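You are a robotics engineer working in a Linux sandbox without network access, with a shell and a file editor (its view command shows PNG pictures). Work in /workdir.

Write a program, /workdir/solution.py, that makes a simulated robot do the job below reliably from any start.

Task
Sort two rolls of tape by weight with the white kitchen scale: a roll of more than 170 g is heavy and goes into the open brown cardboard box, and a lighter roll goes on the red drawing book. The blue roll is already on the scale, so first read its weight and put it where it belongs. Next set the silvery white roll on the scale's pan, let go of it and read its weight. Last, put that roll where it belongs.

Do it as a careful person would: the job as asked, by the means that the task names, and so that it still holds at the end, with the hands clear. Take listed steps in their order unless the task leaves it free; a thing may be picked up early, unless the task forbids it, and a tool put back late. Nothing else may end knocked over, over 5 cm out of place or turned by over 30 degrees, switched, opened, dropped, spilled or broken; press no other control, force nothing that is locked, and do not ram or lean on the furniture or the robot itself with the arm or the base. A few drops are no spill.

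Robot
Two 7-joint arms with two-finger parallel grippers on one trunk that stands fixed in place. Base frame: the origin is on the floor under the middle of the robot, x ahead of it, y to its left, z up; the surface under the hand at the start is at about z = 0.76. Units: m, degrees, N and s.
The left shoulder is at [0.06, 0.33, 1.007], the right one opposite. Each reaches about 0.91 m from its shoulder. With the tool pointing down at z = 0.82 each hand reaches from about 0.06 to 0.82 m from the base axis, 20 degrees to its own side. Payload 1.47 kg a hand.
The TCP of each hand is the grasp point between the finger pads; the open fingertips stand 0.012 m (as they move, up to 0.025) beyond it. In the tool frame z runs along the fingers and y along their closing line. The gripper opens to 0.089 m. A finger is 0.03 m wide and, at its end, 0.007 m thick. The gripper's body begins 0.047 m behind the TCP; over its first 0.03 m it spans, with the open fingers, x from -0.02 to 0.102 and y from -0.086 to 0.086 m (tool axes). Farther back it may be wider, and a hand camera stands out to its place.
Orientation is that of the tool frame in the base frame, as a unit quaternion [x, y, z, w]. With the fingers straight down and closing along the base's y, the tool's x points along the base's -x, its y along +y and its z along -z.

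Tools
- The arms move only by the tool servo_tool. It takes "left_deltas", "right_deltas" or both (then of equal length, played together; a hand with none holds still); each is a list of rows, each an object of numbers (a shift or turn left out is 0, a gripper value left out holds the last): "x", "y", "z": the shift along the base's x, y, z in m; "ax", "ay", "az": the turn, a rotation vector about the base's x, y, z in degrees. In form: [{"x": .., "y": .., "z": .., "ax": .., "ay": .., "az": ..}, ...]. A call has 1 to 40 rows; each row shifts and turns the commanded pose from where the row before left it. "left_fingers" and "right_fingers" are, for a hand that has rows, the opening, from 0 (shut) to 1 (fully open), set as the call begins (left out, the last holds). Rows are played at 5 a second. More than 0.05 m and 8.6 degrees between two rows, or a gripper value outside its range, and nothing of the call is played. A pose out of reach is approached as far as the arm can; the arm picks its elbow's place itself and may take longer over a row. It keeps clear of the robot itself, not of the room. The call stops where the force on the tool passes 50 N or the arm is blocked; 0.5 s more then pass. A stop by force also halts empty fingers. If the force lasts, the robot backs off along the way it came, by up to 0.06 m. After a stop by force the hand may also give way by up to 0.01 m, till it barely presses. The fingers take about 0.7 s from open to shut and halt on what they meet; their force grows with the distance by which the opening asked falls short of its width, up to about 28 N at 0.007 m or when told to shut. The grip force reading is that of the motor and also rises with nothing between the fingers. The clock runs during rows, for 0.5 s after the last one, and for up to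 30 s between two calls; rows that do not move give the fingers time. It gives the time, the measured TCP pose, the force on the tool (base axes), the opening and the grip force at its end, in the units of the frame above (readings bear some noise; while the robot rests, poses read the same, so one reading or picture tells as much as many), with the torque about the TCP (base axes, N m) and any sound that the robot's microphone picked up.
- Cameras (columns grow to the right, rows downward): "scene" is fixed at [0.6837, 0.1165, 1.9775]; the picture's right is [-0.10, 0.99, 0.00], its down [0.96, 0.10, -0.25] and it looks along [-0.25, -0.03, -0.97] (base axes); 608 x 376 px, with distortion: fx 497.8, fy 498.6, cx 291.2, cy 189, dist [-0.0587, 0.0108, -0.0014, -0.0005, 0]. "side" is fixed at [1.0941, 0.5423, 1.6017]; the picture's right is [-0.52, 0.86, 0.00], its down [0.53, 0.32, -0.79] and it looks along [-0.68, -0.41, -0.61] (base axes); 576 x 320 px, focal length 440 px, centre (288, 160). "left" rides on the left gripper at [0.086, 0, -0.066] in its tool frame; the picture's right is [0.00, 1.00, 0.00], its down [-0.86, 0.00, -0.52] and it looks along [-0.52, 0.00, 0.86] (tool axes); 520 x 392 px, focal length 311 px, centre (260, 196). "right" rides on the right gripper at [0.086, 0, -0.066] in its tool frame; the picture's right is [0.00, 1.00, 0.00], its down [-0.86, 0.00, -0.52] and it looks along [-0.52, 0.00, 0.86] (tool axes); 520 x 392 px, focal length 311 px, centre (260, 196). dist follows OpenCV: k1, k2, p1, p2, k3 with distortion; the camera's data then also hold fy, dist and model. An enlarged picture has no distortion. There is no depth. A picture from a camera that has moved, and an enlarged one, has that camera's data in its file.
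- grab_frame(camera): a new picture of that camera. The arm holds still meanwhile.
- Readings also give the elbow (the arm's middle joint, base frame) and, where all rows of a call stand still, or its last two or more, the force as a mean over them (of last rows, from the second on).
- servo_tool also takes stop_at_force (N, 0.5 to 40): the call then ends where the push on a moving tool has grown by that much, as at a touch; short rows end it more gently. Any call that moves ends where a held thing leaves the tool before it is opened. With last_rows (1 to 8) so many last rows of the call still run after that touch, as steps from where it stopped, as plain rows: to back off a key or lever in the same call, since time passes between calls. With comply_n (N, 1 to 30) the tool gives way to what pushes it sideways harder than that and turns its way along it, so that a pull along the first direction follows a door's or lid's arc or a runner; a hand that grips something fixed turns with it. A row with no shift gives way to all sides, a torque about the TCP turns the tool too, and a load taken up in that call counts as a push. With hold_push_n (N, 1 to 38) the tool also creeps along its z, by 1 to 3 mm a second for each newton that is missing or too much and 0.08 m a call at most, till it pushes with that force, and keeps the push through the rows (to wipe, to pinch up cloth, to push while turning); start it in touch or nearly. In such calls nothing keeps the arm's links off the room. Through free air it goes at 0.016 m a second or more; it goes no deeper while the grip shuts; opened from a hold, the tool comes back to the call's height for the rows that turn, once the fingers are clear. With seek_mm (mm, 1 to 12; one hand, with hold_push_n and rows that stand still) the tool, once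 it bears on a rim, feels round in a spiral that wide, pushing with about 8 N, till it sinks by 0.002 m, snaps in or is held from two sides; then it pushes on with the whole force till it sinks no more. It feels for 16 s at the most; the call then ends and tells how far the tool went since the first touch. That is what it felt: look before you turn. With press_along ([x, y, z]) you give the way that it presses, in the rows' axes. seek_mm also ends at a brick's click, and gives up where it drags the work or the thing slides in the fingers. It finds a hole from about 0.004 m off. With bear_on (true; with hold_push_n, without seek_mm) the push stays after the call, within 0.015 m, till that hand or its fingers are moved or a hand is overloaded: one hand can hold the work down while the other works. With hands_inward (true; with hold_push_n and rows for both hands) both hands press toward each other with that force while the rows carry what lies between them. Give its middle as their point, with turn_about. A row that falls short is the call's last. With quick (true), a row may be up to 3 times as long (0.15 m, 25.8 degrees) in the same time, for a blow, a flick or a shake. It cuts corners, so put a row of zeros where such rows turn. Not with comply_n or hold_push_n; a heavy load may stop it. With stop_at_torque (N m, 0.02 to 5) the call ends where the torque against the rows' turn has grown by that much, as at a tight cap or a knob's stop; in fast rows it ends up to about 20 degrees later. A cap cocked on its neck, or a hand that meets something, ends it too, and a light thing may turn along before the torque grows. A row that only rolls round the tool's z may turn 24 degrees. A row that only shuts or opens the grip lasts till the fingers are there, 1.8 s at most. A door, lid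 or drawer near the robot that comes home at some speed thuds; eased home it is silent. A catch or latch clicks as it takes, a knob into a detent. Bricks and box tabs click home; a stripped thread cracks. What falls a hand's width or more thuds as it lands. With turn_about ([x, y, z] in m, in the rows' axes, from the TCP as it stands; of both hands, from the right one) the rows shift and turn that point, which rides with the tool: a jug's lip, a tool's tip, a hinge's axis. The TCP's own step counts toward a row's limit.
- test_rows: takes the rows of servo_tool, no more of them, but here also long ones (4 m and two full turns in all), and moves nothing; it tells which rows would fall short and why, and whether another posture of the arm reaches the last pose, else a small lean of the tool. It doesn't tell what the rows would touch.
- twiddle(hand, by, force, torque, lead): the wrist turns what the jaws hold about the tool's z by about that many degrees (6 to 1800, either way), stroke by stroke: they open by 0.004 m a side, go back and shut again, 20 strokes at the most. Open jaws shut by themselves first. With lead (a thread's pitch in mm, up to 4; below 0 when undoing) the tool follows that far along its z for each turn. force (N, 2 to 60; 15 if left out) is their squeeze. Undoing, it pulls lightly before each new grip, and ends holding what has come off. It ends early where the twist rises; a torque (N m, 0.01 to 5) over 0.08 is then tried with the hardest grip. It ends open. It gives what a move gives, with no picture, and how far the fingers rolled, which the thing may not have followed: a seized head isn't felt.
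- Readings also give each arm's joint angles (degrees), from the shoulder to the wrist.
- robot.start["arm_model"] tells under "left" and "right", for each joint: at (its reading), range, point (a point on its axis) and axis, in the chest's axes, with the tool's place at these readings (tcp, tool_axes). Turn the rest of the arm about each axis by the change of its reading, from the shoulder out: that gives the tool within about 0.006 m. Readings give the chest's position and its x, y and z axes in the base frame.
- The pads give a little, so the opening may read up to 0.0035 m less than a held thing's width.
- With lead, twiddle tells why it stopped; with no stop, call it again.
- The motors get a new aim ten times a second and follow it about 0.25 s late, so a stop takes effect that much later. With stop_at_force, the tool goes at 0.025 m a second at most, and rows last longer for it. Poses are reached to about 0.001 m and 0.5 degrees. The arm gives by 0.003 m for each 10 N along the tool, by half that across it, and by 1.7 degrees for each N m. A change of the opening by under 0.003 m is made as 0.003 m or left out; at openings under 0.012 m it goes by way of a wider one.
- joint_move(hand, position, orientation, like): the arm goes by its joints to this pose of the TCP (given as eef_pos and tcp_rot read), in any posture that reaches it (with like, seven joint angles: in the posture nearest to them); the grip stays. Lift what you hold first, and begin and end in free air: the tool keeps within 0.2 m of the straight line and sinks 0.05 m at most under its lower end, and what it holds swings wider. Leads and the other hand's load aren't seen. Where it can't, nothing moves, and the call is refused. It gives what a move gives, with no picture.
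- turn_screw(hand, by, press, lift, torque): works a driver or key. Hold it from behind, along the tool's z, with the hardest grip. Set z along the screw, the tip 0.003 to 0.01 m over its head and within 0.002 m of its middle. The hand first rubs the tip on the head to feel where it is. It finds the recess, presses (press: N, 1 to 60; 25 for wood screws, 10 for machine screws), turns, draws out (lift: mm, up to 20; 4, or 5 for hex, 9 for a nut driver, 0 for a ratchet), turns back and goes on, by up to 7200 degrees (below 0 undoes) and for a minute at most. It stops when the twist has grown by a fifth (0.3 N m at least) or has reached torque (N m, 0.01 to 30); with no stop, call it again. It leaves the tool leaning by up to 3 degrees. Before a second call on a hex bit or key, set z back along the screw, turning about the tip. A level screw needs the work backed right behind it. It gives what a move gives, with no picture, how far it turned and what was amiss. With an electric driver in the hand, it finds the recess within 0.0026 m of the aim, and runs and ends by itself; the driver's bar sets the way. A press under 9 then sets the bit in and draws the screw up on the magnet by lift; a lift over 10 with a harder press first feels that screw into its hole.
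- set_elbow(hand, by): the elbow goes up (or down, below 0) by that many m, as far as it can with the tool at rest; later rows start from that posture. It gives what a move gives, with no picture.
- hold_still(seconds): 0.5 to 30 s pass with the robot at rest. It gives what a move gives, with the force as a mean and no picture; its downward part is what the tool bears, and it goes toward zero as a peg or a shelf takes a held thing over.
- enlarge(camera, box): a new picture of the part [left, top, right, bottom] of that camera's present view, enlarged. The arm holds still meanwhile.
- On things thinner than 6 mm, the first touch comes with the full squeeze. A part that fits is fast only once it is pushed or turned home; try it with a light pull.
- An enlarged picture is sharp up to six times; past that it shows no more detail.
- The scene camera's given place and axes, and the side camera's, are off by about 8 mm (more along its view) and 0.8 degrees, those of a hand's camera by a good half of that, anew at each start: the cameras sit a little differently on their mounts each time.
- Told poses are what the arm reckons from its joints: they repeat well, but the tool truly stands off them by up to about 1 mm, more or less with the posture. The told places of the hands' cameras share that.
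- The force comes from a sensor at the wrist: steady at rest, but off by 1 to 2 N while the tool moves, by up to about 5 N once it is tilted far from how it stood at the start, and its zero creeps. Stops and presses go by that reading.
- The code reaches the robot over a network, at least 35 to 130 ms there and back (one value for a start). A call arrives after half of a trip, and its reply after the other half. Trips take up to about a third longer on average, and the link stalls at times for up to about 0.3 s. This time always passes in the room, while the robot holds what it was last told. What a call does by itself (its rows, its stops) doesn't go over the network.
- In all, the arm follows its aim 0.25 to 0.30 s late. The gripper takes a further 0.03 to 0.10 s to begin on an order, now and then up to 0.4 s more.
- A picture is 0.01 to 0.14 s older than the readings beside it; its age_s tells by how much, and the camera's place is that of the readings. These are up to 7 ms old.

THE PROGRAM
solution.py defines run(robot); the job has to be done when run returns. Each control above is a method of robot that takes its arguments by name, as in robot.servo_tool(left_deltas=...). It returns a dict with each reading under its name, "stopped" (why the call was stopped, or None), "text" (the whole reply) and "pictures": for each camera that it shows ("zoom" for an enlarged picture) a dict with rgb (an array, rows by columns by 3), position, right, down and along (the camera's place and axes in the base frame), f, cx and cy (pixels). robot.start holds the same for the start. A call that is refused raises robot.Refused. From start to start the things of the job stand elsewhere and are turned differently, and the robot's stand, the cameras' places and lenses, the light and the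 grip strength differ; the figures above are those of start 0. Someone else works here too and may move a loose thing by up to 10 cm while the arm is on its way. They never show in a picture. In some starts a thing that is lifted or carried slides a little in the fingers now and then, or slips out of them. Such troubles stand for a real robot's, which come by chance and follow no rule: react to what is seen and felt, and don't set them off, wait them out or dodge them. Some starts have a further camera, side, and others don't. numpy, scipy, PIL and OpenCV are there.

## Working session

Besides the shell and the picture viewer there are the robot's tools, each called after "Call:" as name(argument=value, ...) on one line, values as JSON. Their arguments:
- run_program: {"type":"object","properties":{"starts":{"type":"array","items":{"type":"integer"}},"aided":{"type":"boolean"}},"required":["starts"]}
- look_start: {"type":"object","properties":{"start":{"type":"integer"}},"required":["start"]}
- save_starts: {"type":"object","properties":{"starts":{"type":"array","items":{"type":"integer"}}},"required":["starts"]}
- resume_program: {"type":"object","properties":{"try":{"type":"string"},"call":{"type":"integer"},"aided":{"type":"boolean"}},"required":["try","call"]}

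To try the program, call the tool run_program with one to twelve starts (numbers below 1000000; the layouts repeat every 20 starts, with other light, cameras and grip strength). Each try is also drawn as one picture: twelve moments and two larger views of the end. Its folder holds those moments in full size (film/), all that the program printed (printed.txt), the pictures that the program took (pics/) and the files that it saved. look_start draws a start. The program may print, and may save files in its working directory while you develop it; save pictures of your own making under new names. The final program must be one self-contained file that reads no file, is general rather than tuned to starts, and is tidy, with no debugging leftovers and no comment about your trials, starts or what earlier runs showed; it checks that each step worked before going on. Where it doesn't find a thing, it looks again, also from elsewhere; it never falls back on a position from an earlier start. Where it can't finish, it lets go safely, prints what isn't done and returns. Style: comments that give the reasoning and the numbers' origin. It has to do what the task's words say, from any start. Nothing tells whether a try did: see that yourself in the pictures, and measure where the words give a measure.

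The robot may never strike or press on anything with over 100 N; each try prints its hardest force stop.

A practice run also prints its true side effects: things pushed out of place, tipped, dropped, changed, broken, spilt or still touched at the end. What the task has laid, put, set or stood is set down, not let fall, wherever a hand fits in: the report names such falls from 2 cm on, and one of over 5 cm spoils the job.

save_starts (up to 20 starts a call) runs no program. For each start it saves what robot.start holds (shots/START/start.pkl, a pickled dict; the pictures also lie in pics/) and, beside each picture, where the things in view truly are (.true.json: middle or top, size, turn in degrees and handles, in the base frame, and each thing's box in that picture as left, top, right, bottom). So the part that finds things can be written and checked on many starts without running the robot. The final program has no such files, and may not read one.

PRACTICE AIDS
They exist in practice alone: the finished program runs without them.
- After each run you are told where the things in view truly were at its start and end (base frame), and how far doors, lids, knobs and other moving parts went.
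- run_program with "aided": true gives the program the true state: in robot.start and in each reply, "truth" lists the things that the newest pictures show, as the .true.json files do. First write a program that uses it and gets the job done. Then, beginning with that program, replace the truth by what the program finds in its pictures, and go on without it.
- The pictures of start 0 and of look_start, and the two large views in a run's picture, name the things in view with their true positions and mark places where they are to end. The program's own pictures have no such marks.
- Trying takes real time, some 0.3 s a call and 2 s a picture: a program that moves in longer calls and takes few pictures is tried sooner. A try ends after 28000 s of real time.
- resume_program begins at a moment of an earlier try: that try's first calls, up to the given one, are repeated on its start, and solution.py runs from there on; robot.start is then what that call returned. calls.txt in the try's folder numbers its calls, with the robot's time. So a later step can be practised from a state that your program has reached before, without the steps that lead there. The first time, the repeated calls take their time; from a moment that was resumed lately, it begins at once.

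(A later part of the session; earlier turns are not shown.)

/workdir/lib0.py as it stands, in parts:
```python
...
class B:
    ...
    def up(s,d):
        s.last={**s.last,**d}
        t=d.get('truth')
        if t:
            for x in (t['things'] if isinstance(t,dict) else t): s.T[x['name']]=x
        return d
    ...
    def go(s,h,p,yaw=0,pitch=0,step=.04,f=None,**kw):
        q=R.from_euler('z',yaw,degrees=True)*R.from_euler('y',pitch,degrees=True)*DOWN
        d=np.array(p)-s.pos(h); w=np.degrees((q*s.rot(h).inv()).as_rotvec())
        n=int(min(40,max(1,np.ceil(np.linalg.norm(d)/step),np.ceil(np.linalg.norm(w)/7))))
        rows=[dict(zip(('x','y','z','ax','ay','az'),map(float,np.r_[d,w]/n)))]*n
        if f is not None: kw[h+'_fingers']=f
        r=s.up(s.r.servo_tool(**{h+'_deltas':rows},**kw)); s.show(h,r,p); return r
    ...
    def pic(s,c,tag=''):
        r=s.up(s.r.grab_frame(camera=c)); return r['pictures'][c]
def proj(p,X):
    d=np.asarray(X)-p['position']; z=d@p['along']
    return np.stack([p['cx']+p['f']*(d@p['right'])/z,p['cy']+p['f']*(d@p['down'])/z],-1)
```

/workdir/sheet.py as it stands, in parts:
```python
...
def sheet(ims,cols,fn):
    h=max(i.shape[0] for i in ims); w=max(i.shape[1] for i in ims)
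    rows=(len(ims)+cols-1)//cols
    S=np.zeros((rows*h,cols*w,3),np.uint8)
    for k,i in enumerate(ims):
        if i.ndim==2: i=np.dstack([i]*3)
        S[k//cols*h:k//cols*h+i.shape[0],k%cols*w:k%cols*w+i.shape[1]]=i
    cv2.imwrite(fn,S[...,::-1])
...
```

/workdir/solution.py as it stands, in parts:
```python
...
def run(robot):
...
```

Call:
run_program(starts=[0], aided=true)

```text
start 0: the program crashed; ended at 4 s after 4 calls; force stops 0; side effects: none; picture: runs/002_start0/film.png
truly, at the start (base frame, m): masking tape middle [0.478, -0.03, 0.79], turned -90.0 degrees; drawing book middle [0.436, -0.299, 0.765], turned -73.0 degrees; duct tape middle [0.509, 0.146, 0.784], turned -80.0 degrees; kitchen scale pan top [0.478, -0.03, 0.778], turned -90.0 degrees; open cardboard box middle [0.482, 0.427, 0.84], turned 0.0 degrees
truly, at the end (base frame, m): masking tape middle [0.478, -0.03, 0.79], turned -90.0 degrees; drawing book middle [0.436, -0.299, 0.765], turned -73.0 degrees; duct tape middle [0.509, 0.146, 0.784], turned -80.0 degrees; kitchen scale pan top [0.478, -0.03, 0.778], turned -90.0 degrees; open cardboard box middle [0.482, 0.427, 0.84], turned 0.0 degrees; kitchen scale tare button middle [0.374, -0.085, 0.779], slid to -0.0 (shut 0.0, open 0.002); kitchen scale middle [0.46, -0.03, 0.769], turned -90.0 degrees; binding coil middle [0.735, -0.062, 0.775], turned -1.0 degrees; paper offcut middle [0.75, -0.084, 0.76], its own corners [[0.819, -0.111, 0.76], [0.685, -0.047, 0.76], [0.681, -0.056, 0.76], [0.814, -0.12, 0.76]], 100% lying open
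truly, parts that move: kitchen scale tare button slides from 0 (shut) to 2 (open) mm: -0 at the start, -0 to -0 on the way, -0 at the end
ng book', 'centre': [0.436, -0.299, 0.765], 'size': [0.19, 0.275, 0.011], 'yaw': -73.0, 'tilt': 0, 'foot_top_z': [0.76, 0.771]}, {'name': 'duct tape', 'centre': [0.509, 0.146, 0.784], 'size': [0.115, 0.115, 0.048], 'yaw': -80.0, 'tilt': 0, 'foot_top_z': [0.76, 0.808]}, {'name': 'kitchen scale pan', 'top': [0.478, -0.03, 0.778], 'size': [0.146, 0.14], 'yaw': -90.0}, {'name': 'open cardboard box', 'centre': [0.482, 0.427, 0.84], 'size': [0.388, 0.287, 0.16], 'yaw': 0.0, 'tilt': 0, 'foot_top_z': [0.76, 0.92]}]
1.4 left [0.36 0.35 1.2 ] -> [0.3596, 0.3503, 1.1996] F [-0.1, 0.0, 0.0] T [-0.01, -0.01, -0.01] op 0.0888 0.1 el [0.034, 0.509, 1.2429] [71.6, -45.2, -36.9, 101.9, -27.6, 114.1, -148.4] None []
t: 1.4
left_eef_pos: [0.3596, 0.3503, 1.1996]
left_tcp_rot: [0.0, 1.0, -0.002, 0.0]
left_ft_force: [-0.1, 0.0, 0.0]
left_ft_torque: [-0.01, -0.01, -0.01]
left_opening: 0.0888
left_grasp_force: 0.1
left_joint angles: [71.6, -45.2, -36.9, 101.9, -27.6, 114.1, -148.4]
left_elbow: [0.034, 0.509, 1.2429]
right_eef_pos: [0.3812, -0.0894, 1.2295]
right_tcp_rot: [0.0, 1.0, 0.0, 0.0]
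right_ft_force: [0.1, -0.2, -0.1]
right_ft_torque: [0.02, 0.02, 0.01]
right_opening: 0.0888
right_grasp_force: 0.1
right_joint angles: [32.7, -6.5, 3.7, 79.8, 0.4, 106.6, -143.5]
right_elbow: [0.0739, -0.317, 1.3042]
left joints allow a turn about the tool's z of: [70.0, -360.0]
chest position: [0.0001, -0.0001, 1.007]
chest axes: [[1.0, 0.0, -0.0001], [0.0, 1.0, 0.0001], [0.0001, -0.0001, 1.0]]
3.6 right [ 0.378 -0.03   0.98 ] -> [0.3773, -0.0302, 0.9803] F [0.1, 0.0, -0.2] T [0.0, 0.01, 0.0] op 0.0888 0.1 el [0.07, -0.3141, 1.3039] [35.0, -6.7, 8.1, 122.0, 1.0, 64.7, -137.5] None []
Traceback (most recent call last):
  File "solution.py", line 40, in run
    b.go('right',[pan[0]-.1,pan[1],.98]); disp('right')
                                          ~~~~^^^^^^^^^
  File "solution.py", line 38, in disp
    r=b.up(robot.enlarge(camera=h,box=[int(c[0]-60),int(c[1]-45),int(c[0]+60),int(c[1]+45)])); print({k:(v.shape if k=='rgb' else v) for k,v in r['pictures']['zoom'].items()}, r['t'])
                                                                                                                                                                                ~^^^^^
KeyError: 't'
```

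```bash
cd /workdir; sed -i "s/, r\['t'\])$/, list(r))/" solution.py; grep -n "list(r)" solution.py | cut -c1-80
```

```text
38:        r=b.up(robot.enlarge(camera=h,box=[int(c[0]-60),int(c[1]-45),int(c[0]
```

Call:
run_program(starts=[0], aided=true)

```text
start 0: the program ran to its end; ended at 65 s after 59 calls; force stops 0; side effects: none; picture: runs/003_start0/film.png
truly, at the start (base frame, m): masking tape middle [0.478, -0.03, 0.79], turned -90.0 degrees; drawing book middle [0.436, -0.299, 0.765], turned -73.0 degrees; duct tape middle [0.509, 0.146, 0.784], turned -80.0 degrees; kitchen scale pan top [0.478, -0.03, 0.778], turned -90.0 degrees; open cardboard box middle [0.482, 0.427, 0.84], turned 0.0 degrees
truly, at the end (base frame, m): masking tape middle [0.397, -0.017, 0.79], turned -90.0 degrees; drawing book middle [0.436, -0.299, 0.765], turned -73.0 degrees; duct tape middle [0.478, 0.452, 0.79], turned -85.0 degrees; kitchen scale pan top [0.478, -0.03, 0.778], turned -90.0 degrees; open cardboard box middle [0.482, 0.427, 0.84], turned 0.0 degrees; paper offcut middle [0.662, 0.39, 0.76], its own corners [[0.715, 0.379, 0.76], [0.611, 0.41, 0.76], [0.609, 0.401, 0.76], [0.712, 0.37, 0.76]], 100% lying open; paper offcut middle [0.678, 0.451, 0.76], its own corners [[0.631, 0.518, 0.76], [0.718, 0.38, 0.76], [0.726, 0.385, 0.76], [0.639, 0.523, 0.76]], 100% lying open; paper offcut middle [0.689, 0.362, 0.76], its own corners [[0.661, 0.458, 0.76], [0.708, 0.264, 0.76], [0.717, 0.266, 0.76], [0.67, 0.461, 0.76]], 100% lying open; paper offcut middle [0.687, 0.312, 0.76], its own corners [[0.71, 0.339, 0.76], [0.657, 0.293, 0.76], [0.664, 0.286, 0.76], [0.716, 0.332, 0.76]], 100% lying open; paper offcut middle [0.683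, 0.29, 0.76], its own corners [[0.65, 0.352, 0.76], [0.708, 0.225, 0.76], [0.716, 0.229, 0.76], [0.659, 0.356, 0.76]], 100% lying open; paper offcut middle [0.742, 0.425, 0.76], its own corners [[0.738, 0.448, 0.76], [0.736, 0.402, 0.76], [0.745, 0.401, 0.76], [0.747, 0.448, 0.76]], 100% lying open; paper offcut middle [0.756, 0.435, 0.76], its own corners [[0.752, 0.454, 0.76], [0.75, 0.416, 0.76], [0.76, 0.415, 0.76], [0.762, 0.454, 0.76]], 100% lying open; kitchen scale tare button middle [0.374, -0.085, 0.779], slid to -0.0 (shut 0.0, open 0.002); first castor fork middle [0.718, 0.644, 0.799], turned to -0.0 degrees (shut 0.0, open 360.0); first castor wheel middle [0.718, 0.632, 0.785], turned to -0.0 degrees (shut 0.0, open 360.0); paper offcut middle [0.797, 0.45, 0.76], its own corners [[0.795, 0.469, 0.76], [0.79, 0.432, 0.76], [0.799, 0.43, 0.76], [0.805, 0.467, 0.76]], 100% lying open
truly, parts that move: kitchen scale tare button slides from 0 (shut) to 2 (open) mm: -0 at the start, -0 to -0 on the way, -0 at the end; first castor fork turns from 0 (shut) to 360 (open) degrees: -0 at the start, -0 to -0 on the way, -0 at the end; first castor wheel turns from 0 (shut) to 360 (open) degrees: -0 at the start, -0 to -0 on the way, -0 at the end
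9.5, 2.0, -41.4, 113.2, 1.5, 65.1, -132.5] None []
{'position': array([ 0.2912, -0.0299,  1.046 ]), 'right': array([-0.0035,  1.    , -0.004 ]), 'down': array([0.8556, 0.0051, 0.5175]), 'along': array([ 0.5175, -0.0016, -0.8556]), 'f': 1347.7, 'cx': 186.3, 'cy': 534.0, 'age_s': 0.036, 'rgb': (392, 520, 3)} ['stopped', 'text', '4.33 times; it has an f, cx and cy of its own', 'truth', 'pictures']
46.0 left [ 0.478 -0.078  0.9  ] -> [0.4785, -0.078, 0.9003] F [-0.1, -0.2, 0.5] T [0.01, -0.01, -0.02] op 0.0489 0.0 el [0.1377, 0.1591, 1.238] [75.4, 30.7, -38.7, 93.7, 21.1, 63.1, -149.0] None []
47.0 left [ 0.478 -0.078  0.85 ] -> [0.4782, -0.0781, 0.8507] F [0.1, 0.2, 0.2] T [-0.03, 0.02, 0.0] op 0.0489 0.1 el [0.143, 0.1453, 1.225] [75.0, 34.5, -37.4, 96.7, 24.0, 57.2, -151.1] None []
48.9 left [ 0.478 -0.078  0.818] -> [0.4771, -0.0778, 0.8174] F [-0.3, 0.1, 0.0] T [-0.03, -0.04, -0.01] op 0.0489 0.0 el [0.1478, 0.136, 1.2149] [73.7, 37.0, -35.2, 98.3, 25.5, 53.1, -151.6] None []
50.1 left grip -> [0.4777, -0.0778, 0.8196] F [0.4, -0.3, 2.7] T [0.21, 0.06, -0.05] op 0.0243 28.0 el [0.148, 0.137, 1.2161] [73.6, 36.8, -35.1, 98.3, 25.5, 53.1, -151.7] None []
52.1 left [ 0.478 -0.078  1.   ] -> [0.4766, -0.0784, 0.9976] F [-0.4, 0.0, -3.1] T [-0.13, -0.04, 0.0] op 0.0235 27.6 el [0.1351, 0.179, 1.252] [75.5, 26.3, -40.7, 83.6, 17.6, 76.4, -146.3] None []
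56.3 left [0.482 0.407 1.   ] -> [0.4824, 0.4089, 1.0002] F [-0.2, 0.3, -2.5] T [-0.14, -0.03, 0.0] op 0.0235 27.6 el [0.0588, 0.455, 1.2772] [66.7, -27.2, -66.3, 119.9, -26.1, 73.3, -169.1] None []
58.3 left [0.482 0.407 0.84 ] -> [0.4817, 0.4059, 0.8397] F [-0.1, 0.2, -3.0] T [-0.14, -0.01, -0.01] op 0.0235 27.8 el [0.1079, 0.489, 1.2541] [88.3, -31.4, -96.0, 133.0, -41.2, 51.7, -160.2] None []
61.4 left [0.482 0.407 0.79 ] -> [0.4821, 0.4069, 0.8075] F [-0.1, -0.1, -1.9] T [-0.08, 0.0, 0.0] op 0.0235 28.0 el [0.123, 0.496, 1.2461] [94.2, -33.1, -103.9, 133.9, -46.1, 47.4, -157.3] stopped in row 11 (left hand): the force on the tool changed by as much as was asked; the commanded pose now lies on the row's line, as far along as the tool got []
62.4 left grip -> [0.4822, 0.4069, 0.8076] F [0.0, 0.1, 0.1] T [-0.01, 0.01, 0.0] op 0.044 0.1 el [0.123, 0.496, 1.2461] [94.2, -33.1, -103.9, 133.9, -46.1, 47.4, -157.3] None []
64.4 left [0.482 0.407 1.05 ] -> [0.4814, 0.4066, 1.0497] F [0.0, 0.0, 0.0] T [-0.01, -0.01, 0.0] op 0.044 0.0 el [0.0602, 0.474, 1.2681] [70.9, -31.9, -64.2, 112.6, -28.7, 83.2, -165.5] None []
```

```bash
cd /workdir; grep -E "^[0-9.]+ (left|right)" runs/003_start0/printed.txt | cut -c1-260 | head -30; ls runs/003_start0 runs/003_start0/pics | tr '\n' ' '; cat runs/003_start0/calls.txt | head -8 | cut -c1-250
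```

```text
1.4 left [0.36 0.35 1.2 ] -> [0.3598, 0.3502, 1.2001] F [-0.2, -0.3, 0.2] T [0.03, -0.02, 0.0] op 0.0888 0.1 el [0.032, 0.507, 1.2449] [70.8, -44.7, -36.8, 101.9, -27.2, 113.8, -149.0] None []
3.4 right [ 0.378 -0.03   0.98 ] -> [0.3782, -0.03, 0.9803] F [-0.1, 0.0, -0.1] T [-0.01, -0.02, 0.01] op 0.0888 0.1 el [0.071, -0.3141, 1.3039] [35.0, -6.6, 8.0, 121.9, 1.0, 64.7, -137.5] None []
5.0 right [ 0.478 -0.077  0.9  ] -> [0.4789, -0.0763, 0.9003] F [0.0, 0.3, 0.1] T [-0.03, -0.01, 0.02] op 0.0489 0.0 el [0.1402, -0.2829, 1.29] [28.7, 8.0, 2.5, 118.7, -0.3, 53.3, -148.6] None []
6.4 right [ 0.478 -0.077  0.83 ] -> [0.4766, -0.0779, 0.8294] F [-0.1, 0.0, -0.1] T [0.0, -0.02, 0.01] op 0.0489 0.1 el [0.1679, -0.269, 1.278] [28.3, 14.4, 2.9, 123.3, -1.1, 42.4, -148.0] None []
8.1 right [ 0.478 -0.077  0.803] -> [0.4779, -0.0771, 0.8028] F [-0.1, 0.0, 0.1] T [0.01, -0.02, 0.02] op 0.0489 0.0 el [0.1811, -0.2619, 1.27] [28.2, 17.8, 3.0, 123.9, -1.5, 38.5, -147.8] None []
9.7 right grip -> [0.4782, -0.0765, 0.8035] F [-0.2, 0.0, 0.0] T [0.0, -0.05, 0.01] op 0.0 22.9 el [0.1811, -0.2619, 1.27] [28.3, 17.6, 3.0, 124.0, -1.7, 38.1, -147.5] None []
10.9 right [ 0.478 -0.077  0.86 ] -> [0.4776, -0.0772, 0.8599] F [-0.2, -0.1, 0.0] T [0.01, -0.03, 0.0] op 0.0 22.5 el [0.1549, -0.2773, 1.284] [27.4, 11.3, 3.8, 121.8, -0.9, 46.9, -148.2] None []
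15.4 right [ 0.436 -0.346  0.84 ] -> [0.4364, -0.3451, 0.8397] F [-0.1, 0.1, -0.2] T [-0.01, -0.01, 0.01] op 0.0 22.9 el [0.0838, -0.3618, 1.3021] [45.8, -8.0, -48.6, 146.2, -9.3, 39.6, -175.6] None []
18.8 right [ 0.436 -0.346  0.785] -> [0.436, -0.3466, 0.7953] F [-0.2, 0.1, 1.1] T [0.03, -0.04, 0.01] op 0.0 22.4 el [0.1188, -0.377, 1.295] [98.3, -8.5, -102.7, 147.6, -15.6, 31.6, -170.9] stopped in row 13 (right hand): the force on the tool changed by as m
20.0 right grip -> [0.4356, -0.3471, 0.7951] F [-0.1, -0.2, -0.1] T [0.03, 0.0, 0.02] op 0.0448 0.1 el [0.1182, -0.3761, 1.2951] [97.9, -8.4, -102.4, 147.7, -15.5, 31.5, -171.1] None []
22.2 right [ 0.436 -0.346  1.   ] -> [0.4364, -0.3466, 1.0] F [0.2, -0.2, -0.2] T [0.02, 0.01, 0.0] op 0.0448 0.0 el [0.0231, -0.4531, 1.276] [55.5, -31.2, -48.5, 129.8, -23.8, 73.3, -161.2] None []
24.0 right [ 0.33 -0.33  1.1 ] -> [0.3296, -0.3296, 1.0998] F [-0.5, 0.0, -0.2] T [-0.01, -0.06, 0.01] op 0.0448 0.0 el [-0.0478, -0.4871, 1.236] [48.1, -48.6, -27.6, 128.2, -20.9, 96.5, -153.7] None []
27.2 left [0.509 0.098 1.   ] -> [0.5095, 0.0995, 0.9999] F [-0.1, 0.0, 0.2] T [0.0, -0.01, -0.01] op 0.0489 0.0 el [0.1073, 0.2361, 1.2859] [91.6, 15.0, -71.2, 104.4, 15.0, 71.3, -164.0] None []
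29.3 left [0.509 0.098 0.9  ] -> [0.5083, 0.097, 0.9003] F [0.1, 0.2, 0.0] T [-0.04, 0.02, 0.0] op 0.0489 0.0 el [0.1179, 0.203, 1.27] [85.1, 21.9, -63.1, 114.2, 23.1, 57.7, -169.1] None []
30.5 left [0.509 0.098 0.84 ] -> [0.5096, 0.0978, 0.8402] F [-0.1, 0.0, 0.4] T [-0.01, -0.02, 0.0] op 0.0489 0.1 el [0.1401, 0.1929, 1.259] [74.5, 24.8, -50.5, 117.4, 25.3, 49.1, -170.5] None []
32.8 left [0.509 0.098 0.8  ] -> [0.5092, 0.0978, 0.7995] F [0.1, -0.1, -0.1] T [0.01, 0.01, -0.01] op 0.0489 0.0 el [0.1601, 0.191, 1.2499] [65.7, 26.8, -40.1, 119.0, 25.3, 42.7, -170.4] None []
34.0 left grip -> [0.5093, 0.098, 0.7996] F [0.2, 0.4, 0.0] T [0.01, 0.02, 0.02] op 0.0216 27.7 el [0.1601, 0.191, 1.2499] [65.8, 26.8, -40.1, 119.0, 25.3, 42.7, -170.4] None []
35.4 left [0.509 0.098 0.86 ] -> [0.5079, 0.0975, 0.8601] F [-0.3, 0.3, -2.6] T [-0.15, -0.02, 0.0] op 0.0216 27.3 el [0.142, 0.2219, 1.2719] [68.4, 18.9, -43.6, 117.7, 17.4, 49.4, -165.1] None []
39.2 left [ 0.478 -0.078  0.85 ] -> [0.4773, -0.0781, 0.85] F [0.1, 0.1, -2.4] T [-0.14, 0.03, -0.01] op 0.0216 28.0 el [0.1429, 0.146, 1.226] [74.7, 34.1, -36.7, 97.2, 23.8, 56.5, -150.6] None []
40.7 left [ 0.478 -0.078  0.805] -> [0.4776, -0.078, 0.8424] F [0.2, -0.1, -2.3] T [-0.1, 0.02, 0.0] op 0.0216 28.1 el [0.1449, 0.1441, 1.2241] [74.2, 34.7, -36.1, 97.6, 23.9, 55.5, -150.7] stopped in row 4 (left hand): the force on the tool changed by as much
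41.7 left grip -> [0.4782, -0.0781, 0.8427] F [0.1, -0.2, 0.0] T [0.02, 0.02, 0.0] op 0.044 0.2 el [0.1449, 0.1441, 1.2241] [74.1, 34.7, -36.0, 97.4, 23.9, 55.6, -150.7] None []
42.9 left [ 0.478 -0.078  0.9  ] -> [0.4778, -0.0772, 0.9001] F [0.0, 0.2, -0.5] T [-0.02, 0.0, 0.0] op 0.044 0.1 el [0.1401, 0.162, 1.2389] [74.1, 30.1, -36.9, 93.8, 19.8, 63.0, -148.2] None []
44.4 left [ 0.378 -0.03   0.98 ] -> [0.3779, -0.0305, 0.9792] F [-0.5, -0.2, -0.1] T [0.02, -0.05, -0.01] op 0.044 0.1 el [0.0951, 0.2809, 1.2981] [89.5, 2.0, -41.4, 113.2, 1.5, 65.1, -132.5] None []
46.0 left [ 0.478 -0.078  0.9  ] -> [0.4785, -0.078, 0.9003] F [-0.1, -0.2, 0.5] T [0.01, -0.01, -0.02] op 0.0489 0.0 el [0.1377, 0.1591, 1.238] [75.4, 30.7, -38.7, 93.7, 21.1, 63.1, -149.0] None []
47.0 left [ 0.478 -0.078  0.85 ] -> [0.4782, -0.0781, 0.8507] F [0.1, 0.2, 0.2] T [-0.03, 0.02, 0.0] op 0.0489 0.1 el [0.143, 0.1453, 1.225] [75.0, 34.5, -37.4, 96.7, 24.0, 57.2, -151.1] None []
48.9 left [ 0.478 -0.078  0.818] -> [0.4771, -0.0778, 0.8174] F [-0.3, 0.1, 0.0] T [-0.03, -0.04, -0.01] op 0.0489 0.0 el [0.1478, 0.136, 1.2149] [73.7, 37.0, -35.2, 98.3, 25.5, 53.1, -151.6] None []
50.1 left grip -> [0.4777, -0.0778, 0.8196] F [0.4, -0.3, 2.7] T [0.21, 0.06, -0.05] op 0.0243 28.0 el [0.148, 0.137, 1.2161] [73.6, 36.8, -35.1, 98.3, 25.5, 53.1, -151.7] None []
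52.1 left [ 0.478 -0.078  1.   ] -> [0.4766, -0.0784, 0.9976] F [-0.4, 0.0, -3.1] T [-0.13, -0.04, 0.0] op 0.0235 27.6 el [0.1351, 0.179, 1.252] [75.5, 26.3, -40.7, 83.6, 17.6, 76.4, -146.3] None []
56.3 left [0.482 0.407 1.   ] -> [0.4824, 0.4089, 1.0002] F [-0.2, 0.3, -2.5] T [-0.14, -0.03, 0.0] op 0.0235 27.6 el [0.0588, 0.455, 1.2772] [66.7, -27.2, -66.3, 119.9, -26.1, 73.3, -169.1] None []
58.3 left [0.482 0.407 0.84 ] -> [0.4817, 0.4059, 0.8397] F [-0.1, 0.2, -3.0] T [-0.14, -0.01, -0.01] op 0.0235 27.8 el [0.1079, 0.489, 1.2541] [88.3, -31.4, -96.0, 133.0, -41.2, 51.7, -160.2] None []
runs/003_start0: calls.txt film film.png pics printed.txt solution.py  runs/003_start0/pics: 000_left.json 000_left.png 000_right.json 000_right.png 000_scene.json 000_scene.png 000_side.json 000_side.png 003_right.json 003_right.png 004_zoom.json 004_zoom.png 007_right.json 007_right.png 009_right.json 009_right.png 014_right.json 014_right.png 015_side.json 015_side.png 018_right.json 018_right.png 022_right.json 022_right.png 024_right.json 024_right.png 028_left.json 028_left.png 031_left.json 031_left.png 033_left.json 033_left.png 038_left.json 038_left.png 039_side.json 039_side.png 042_left.json 042_left.png 046_left.json 046_left.png 048_left.json 048_left.png 050_left.json 050_left.png 051_zoom.json 051_zoom.png 060_left.json 060_left.png 063_left.json 063_left.png 064_side.json 064_side.png 065_scene.json 065_scene.png 070_left.json 070_left.png 1 1.4 s servo_tool
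2 3.4 s servo_tool
3 3.5 s grab_frame
4 3.6 s enlarge
5 5.0 s servo_tool
6 5.2 s grab_frame
7 6.4 s servo_tool
8 6.5 s grab_frame
```

View /workdir/runs/003_start0/film.png

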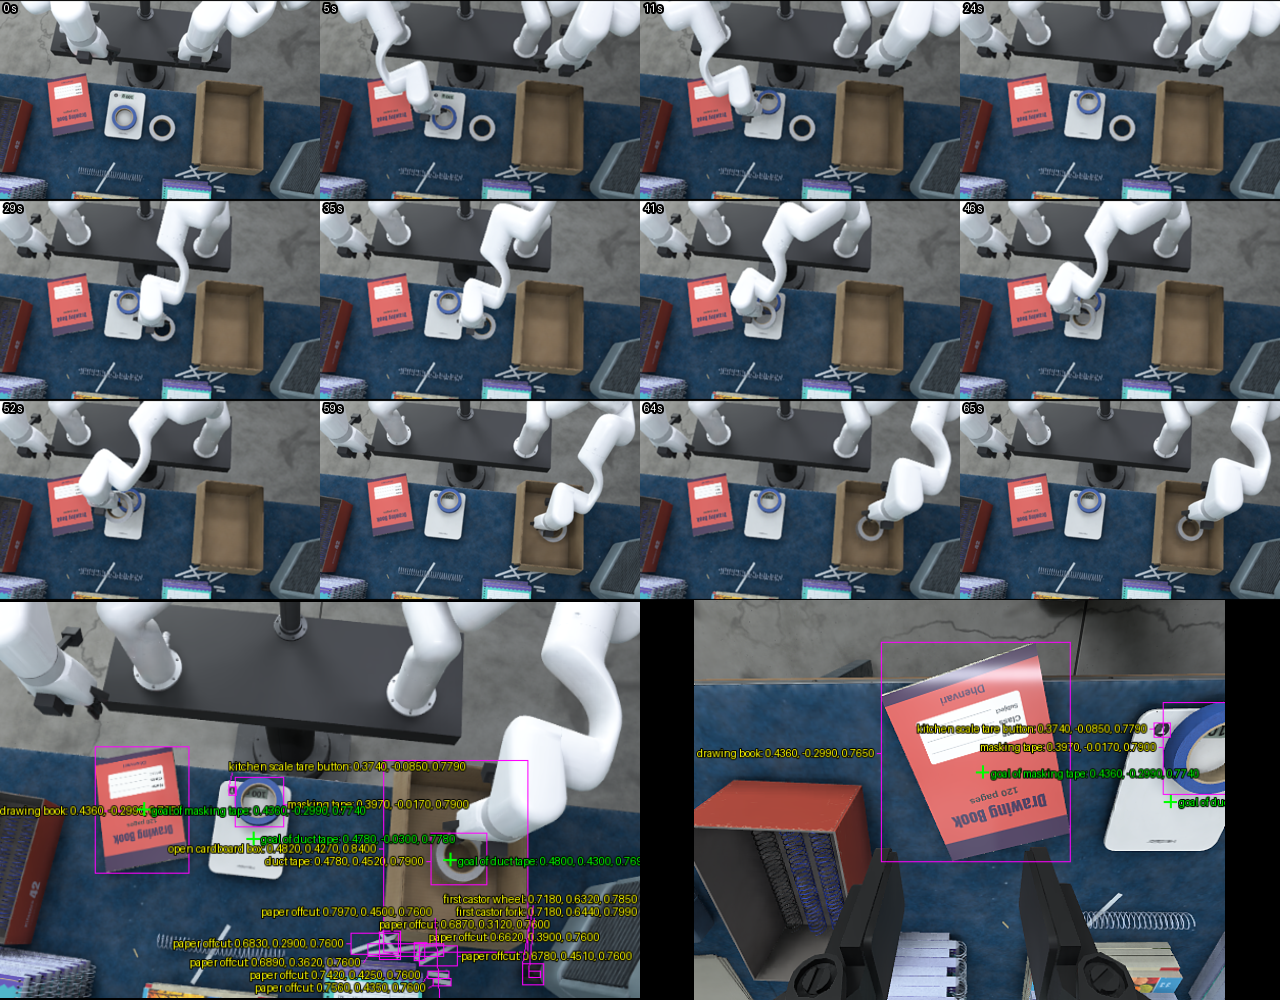

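```bash
cd /workdir; cat > rs.py <<'E'
import sys,glob,cv2,os
from sheet import sheet
d=sys.argv[1]; sc=float(sys.argv[2]) if len(sys.argv)>2 else .7
sel=sys.argv[3].split(',') if len(sys.argv)>3 else None
ims=[]
for f in sorted(glob.glob(d+'/pics/*.png')):
    n=os.path.basename(f)[:-4]
    if sel is None and n.startswith('000'): continue
    if sel and not any(s in n for s in sel): continue
    i=cv2.imread(f)[...,::-1].copy(); k=sc*520/i.shape[1]; i=cv2.resize(i,None,fx=k,fy=k,interpolation=cv2.INTER_AREA); cv2.putText(i,n,(3,15),0,.5,(255,255,0),1); ims.append(i)
sheet(ims,max(1,min(len(ims),int(1850//(520*sc)))),'pics/run.png')
E
python3 rs.py runs/003_start0
```

```text
(no output)
```

View /workdir/pics/run.png

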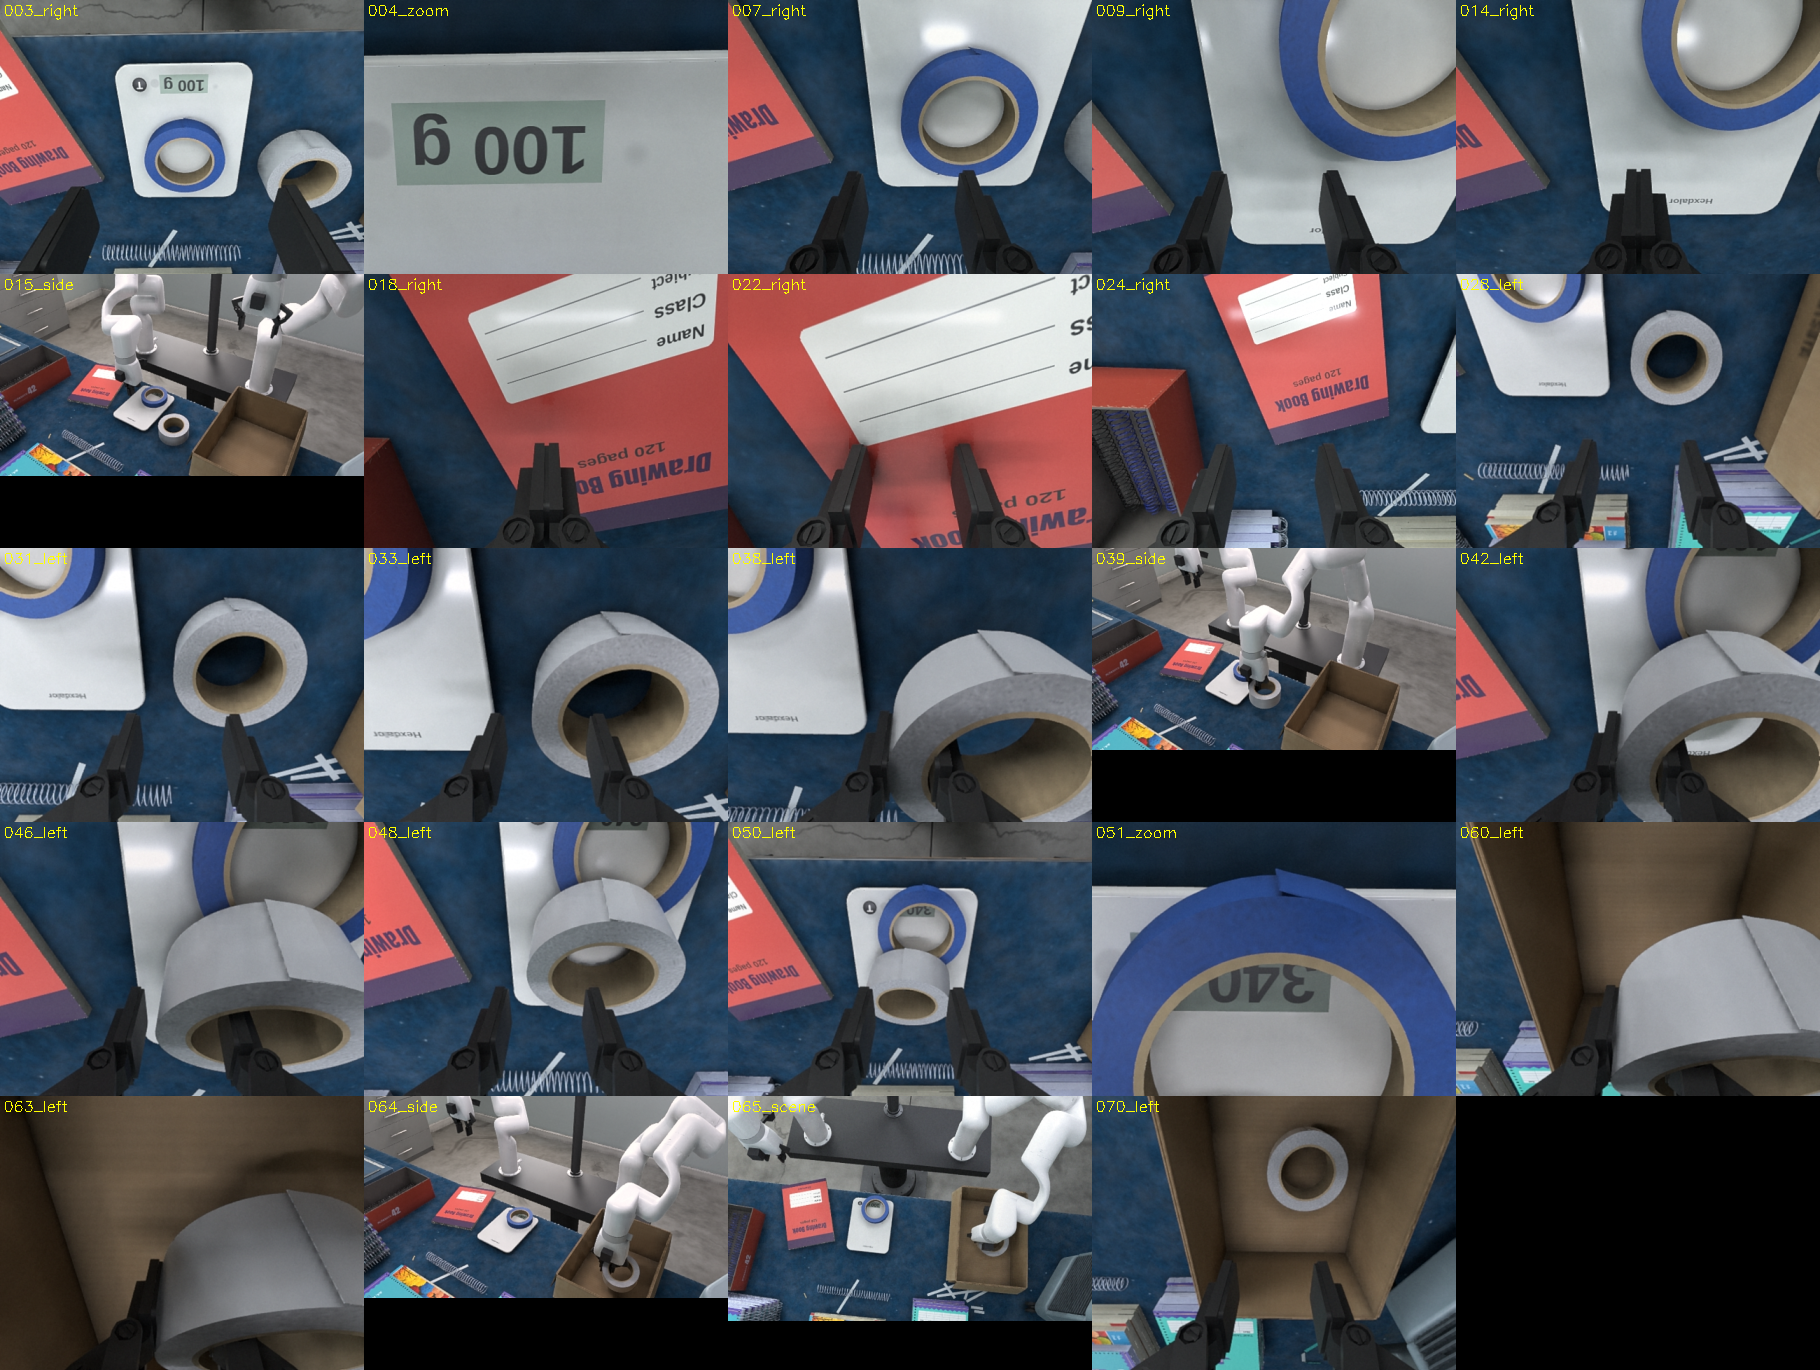

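```bash
cd /workdir; cat lib0.py > solution.py; cat >> solution.py <<'E'
def run(robot):
    b=B(robot); T=b.T; b.show=lambda *a:None
    pan=np.array(T['kitchen scale pan']['top'])
    b.go('left',[.36,.35,1.2])
    g=pan+[-.06,.06,0]
    b.go('right',[g[0],g[1],.90],f=0)
    b.go('right',[g[0],g[1],.84]); b.pic('right')
    b.go('right',[g[0],g[1],.795],step=.003,stop_at_force=2)
    out=[]
    for k in range(30):
        r=b.up(robot.servo_tool(right_deltas=[{'z':-.00017},{'z':0},{'z':0},{'z':0}]))
        p=b.pic('right'); c=proj(p,pan+[-.104,0,0])
        z=robot.enlarge(camera='right',box=[int(max(0,c[0]-130)),int(max(0,c[1]-98)),int(c[0]+130),int(c[1]+98)])['pictures']['zoom']
        print(k,r['right_eef_pos'],r['right_ft_force'])
        if r['right_ft_force'][2]>14: break
    b.go('right',[g[0],g[1],.95])
E
```

```text
(no output)
```

Call:
run_program(starts=[4], aided=true)

```text
start 4: the program ran to its end; ended at 60 s after 96 calls; force stops 0; side effects: none; picture: runs/004_start4/film.png
truly, at the start (base frame, m): masking tape middle [0.428, -0.03, 0.79], turned -90.0 degrees; drawing book middle [0.471, -0.279, 0.765], turned 95.0 degrees; duct tape middle [0.4, 0.156, 0.784], turned -36.0 degrees; kitchen scale pan top [0.428, -0.03, 0.778], turned -90.0 degrees; open cardboard box middle [0.432, 0.427, 0.84], turned 0.0 degrees; kitchen scale tare button middle [0.324, -0.085, 0.779], slid to -0.0 (shut 0.0, open 0.002); kitchen scale middle [0.41, -0.03, 0.769], turned -90.0 degrees
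truly, at the end (base frame, m): masking tape middle [0.428, -0.03, 0.79], turned -90.0 degrees; drawing book middle [0.471, -0.279, 0.765], turned 95.0 degrees; duct tape middle [0.4, 0.156, 0.784], turned -36.0 degrees; kitchen scale pan top [0.428, -0.03, 0.778], turned -90.0 degrees; open cardboard box middle [0.432, 0.427, 0.84], turned 0.0 degrees; kitchen scale middle [0.41, -0.03, 0.769], turned -90.0 degrees; kitchen scale tare button middle [0.324, -0.085, 0.779], slid to -0.0 (shut 0.0, open 0.002); binding coil middle [0.685, -0.062, 0.775], turned -1.0 degrees; paper offcut middle [0.7, -0.083, 0.76], its own corners [[0.769, -0.111, 0.76], [0.635, -0.047, 0.76], [0.631, -0.056, 0.76], [0.764, -0.12, 0.76]], 100% lying open; paper offcut middle [0.633, 0.291, 0.76], its own corners [[0.6, 0.352, 0.76], [0.658, 0.225, 0.76], [0.666, 0.229, 0.76], [0.608, 0.356, 0.76]], 100% lying open; paper offcut middle [0.637, 0.313, 0.76], its own corners [[0.66, 0.339, 0.76], [0.607, 0.293, 0.76], [0.614, 0.286, 0.76], [0.666, 0.332, 0.76]], 100% lying open
truly, parts that move: kitchen scale tare button slides from 0 (shut) to 2 (open) mm: -0 at the start, -0 to -0 on the way, -0 at the end
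0 [0.3689, 0.0298, 0.8023] [-0.3, -0.3, 0.2]
1 [0.3689, 0.0299, 0.8023] [-0.4, -0.3, 0.1]
2 [0.3689, 0.0299, 0.8023] [-0.4, -0.4, 0.2]
3 [0.3689, 0.03, 0.8023] [-0.6, -0.6, 2.6]
4 [0.3689, 0.03, 0.8023] [-0.6, -0.4, 2.7]
5 [0.3689, 0.03, 0.8023] [-0.6, -0.4, 2.7]
6 [0.3689, 0.03, 0.8023] [-0.6, -0.5, 2.7]
7 [0.3689, 0.03, 0.8023] [-0.6, -0.4, 2.7]
8 [0.3689, 0.03, 0.8023] [-1.5, -1.6, 5.0]
9 [0.3689, 0.03, 0.8023] [-1.5, -1.5, 5.1]
10 [0.3689, 0.03, 0.8023] [-1.4, -1.4, 5.0]
11 [0.3689, 0.03, 0.8023] [-1.5, -1.6, 5.1]
12 [0.3689, 0.03, 0.8023] [-1.5, -1.4, 4.9]
13 [0.3689, 0.03, 0.8023] [-2.2, -2.4, 7.2]
14 [0.3689, 0.03, 0.8023] [-2.2, -2.5, 7.2]
15 [0.3689, 0.03, 0.8023] [-2.2, -2.4, 7.2]
16 [0.3689, 0.03, 0.8023] [-2.1, -2.5, 7.2]
17 [0.3689, 0.03, 0.8023] [-2.1, -2.5, 7.1]
18 [0.3689, 0.03, 0.8023] [-2.8, -3.3, 9.3]
19 [0.3689, 0.03, 0.8023] [-2.8, -3.2, 9.3]
20 [0.3689, 0.03, 0.8023] [-2.9, -3.4, 9.2]
21 [0.3689, 0.03, 0.8023] [-2.7, -3.3, 9.2]
22 [0.3689, 0.03, 0.8023] [-2.9, -3.3, 9.3]
23 [0.3689, 0.03, 0.8022] [-3.5, -4.3, 11.4]
24 [0.3689, 0.03, 0.8022] [-3.5, -4.3, 11.4]
25 [0.3689, 0.03, 0.8022] [-3.4, -4.3, 11.4]
26 [0.3689, 0.03, 0.8022] [-3.6, -4.2, 11.4]
27 [0.3689, 0.03, 0.8022] [-3.6, -4.2, 11.3]
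28 [0.3689, 0.03, 0.8022] [-4.2, -5.0, 13.6]
29 [0.3689, 0.03, 0.8022] [-4.2, -5.1, 13.5]
```

```bash
cd /workdir; python3 rs.py runs/004_start4 0.42 zoom
```

```text
(no output)
```

View /workdir/pics/run.png

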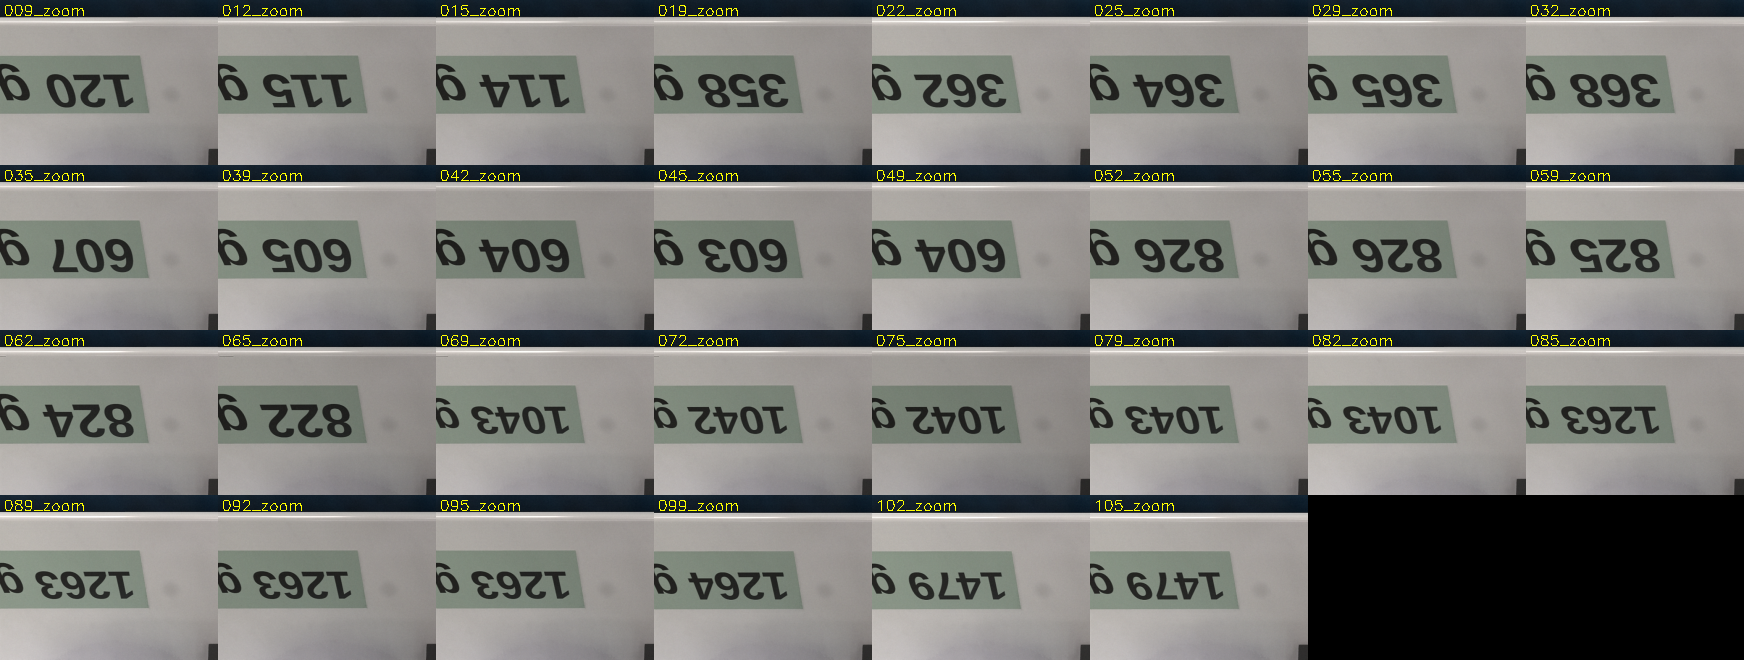

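Call:
save_starts(starts=[20,21,22,23,24,25,26,27,28,29,30,31,32,33,34,35,36,37,38,39])

```text
shots/20: start.pkl, pics/000_scene.true.json, pics/000_right.true.json, pics/000_left.true.json, pics/000_side.true.json
shots/21: start.pkl, pics/000_scene.true.json, pics/000_right.true.json, pics/000_left.true.json, pics/000_side.true.json
shots/22: start.pkl, pics/000_scene.true.json, pics/000_right.true.json, pics/000_left.true.json, pics/000_side.true.json
shots/23: start.pkl, pics/000_scene.true.json, pics/000_right.true.json, pics/000_left.true.json, pics/000_side.true.json
shots/24: start.pkl, pics/000_scene.true.json, pics/000_right.true.json, pics/000_left.true.json, pics/000_side.true.json
shots/25: start.pkl, pics/000_scene.true.json, pics/000_right.true.json, pics/000_left.true.json, pics/000_side.true.json
shots/26: start.pkl, pics/000_scene.true.json, pics/000_right.true.json, pics/000_left.true.json, pics/000_side.true.json
shots/27: start.pkl, pics/000_scene.true.json, pics/000_right.true.json, pics/000_left.true.json, pics/000_side.true.json
shots/28: start.pkl, pics/000_scene.true.json, pics/000_right.true.json, pics/000_left.true.json, pics/000_side.true.json
shots/29: start.pkl, pics/000_scene.true.json, pics/000_right.true.json, pics/000_left.true.json, pics/000_side.true.json
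shots/30: start.pkl, pics/000_scene.true.json, pics/000_right.true.json, pics/000_left.true.json, pics/000_side.true.json
shots/31: start.pkl, pics/000_scene.true.json, pics/000_right.true.json, pics/000_left.true.json, pics/000_side.true.json
shots/32: start.pkl, pics/000_scene.true.json, pics/000_right.true.json, pics/000_left.true.json, pics/000_side.true.json
shots/33: start.pkl, pics/000_scene.true.json, pics/000_right.true.json, pics/000_left.true.json, pics/000_side.true.json
shots/34: start.pkl, pics/000_scene.true.json, pics/000_right.true.json, pics/000_left.true.json, pics/000_side.true.json
shots/35: start.pkl, pics/000_scene.true.json, pics/000_right.true.json, pics/000_left.true.json, pics/000_side.true.json
shots/36: start.pkl, pics/000_scene.true.json, pics/000_right.true.json, pics/000_left.true.json, pics/000_side.true.json
shots/37: start.pkl, pics/000_scene.true.json, pics/000_right.true.json, pics/000_left.true.json, pics/000_side.true.json
shots/38: start.pkl, pics/000_scene.true.json, pics/000_right.true.json, pics/000_left.true.json, pics/000_side.true.json
shots/39: start.pkl, pics/000_scene.true.json, pics/000_right.true.json, pics/000_left.true.json, pics/000_side.true.json
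```

Call:
save_starts(starts=[40,41,42,43,44,45,46,47,48,49,50,51,52,53,54,55,56,57,58,59])

```text
shots/40: start.pkl, pics/000_scene.true.json, pics/000_right.true.json, pics/000_left.true.json, pics/000_side.true.json
shots/41: start.pkl, pics/000_scene.true.json, pics/000_right.true.json, pics/000_left.true.json, pics/000_side.true.json
shots/42: start.pkl, pics/000_scene.true.json, pics/000_right.true.json, pics/000_left.true.json, pics/000_side.true.json
shots/43: start.pkl, pics/000_scene.true.json, pics/000_right.true.json, pics/000_left.true.json, pics/000_side.true.json
shots/44: start.pkl, pics/000_scene.true.json, pics/000_right.true.json, pics/000_left.true.json, pics/000_side.true.json
shots/45: start.pkl, pics/000_scene.true.json, pics/000_right.true.json, pics/000_left.true.json, pics/000_side.true.json
shots/46: start.pkl, pics/000_scene.true.json, pics/000_right.true.json, pics/000_left.true.json, pics/000_side.true.json
shots/47: start.pkl, pics/000_scene.true.json, pics/000_right.true.json, pics/000_left.true.json, pics/000_side.true.json
shots/48: start.pkl, pics/000_scene.true.json, pics/000_right.true.json, pics/000_left.true.json, pics/000_side.true.json
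shots/49: start.pkl, pics/000_scene.true.json, pics/000_right.true.json, pics/000_left.true.json, pics/000_side.true.json
shots/50: start.pkl, pics/000_scene.true.json, pics/000_right.true.json, pics/000_left.true.json, pics/000_side.true.json
shots/51: start.pkl, pics/000_scene.true.json, pics/000_right.true.json, pics/000_left.true.json, pics/000_side.true.json
shots/52: start.pkl, pics/000_scene.true.json, pics/000_right.true.json, pics/000_left.true.json, pics/000_side.true.json
shots/53: start.pkl, pics/000_scene.true.json, pics/000_right.true.json, pics/000_left.true.json, pics/000_side.true.json
shots/54: start.pkl, pics/000_scene.true.json, pics/000_right.true.json, pics/000_left.true.json, pics/000_side.true.json
shots/55: start.pkl, pics/000_scene.true.json, pics/000_right.true.json, pics/000_left.true.json, pics/000_side.true.json
shots/56: start.pkl, pics/000_scene.true.json, pics/000_right.true.json, pics/000_left.true.json, pics/000_side.true.json
shots/57: start.pkl, pics/000_scene.true.json, pics/000_right.true.json, pics/000_left.true.json, pics/000_side.true.json
shots/58: start.pkl, pics/000_scene.true.json, pics/000_right.true.json, pics/000_left.true.json, pics/000_side.true.json
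shots/59: start.pkl, pics/000_scene.true.json, pics/000_right.true.json, pics/000_left.true.json, pics/000_side.true.json
```

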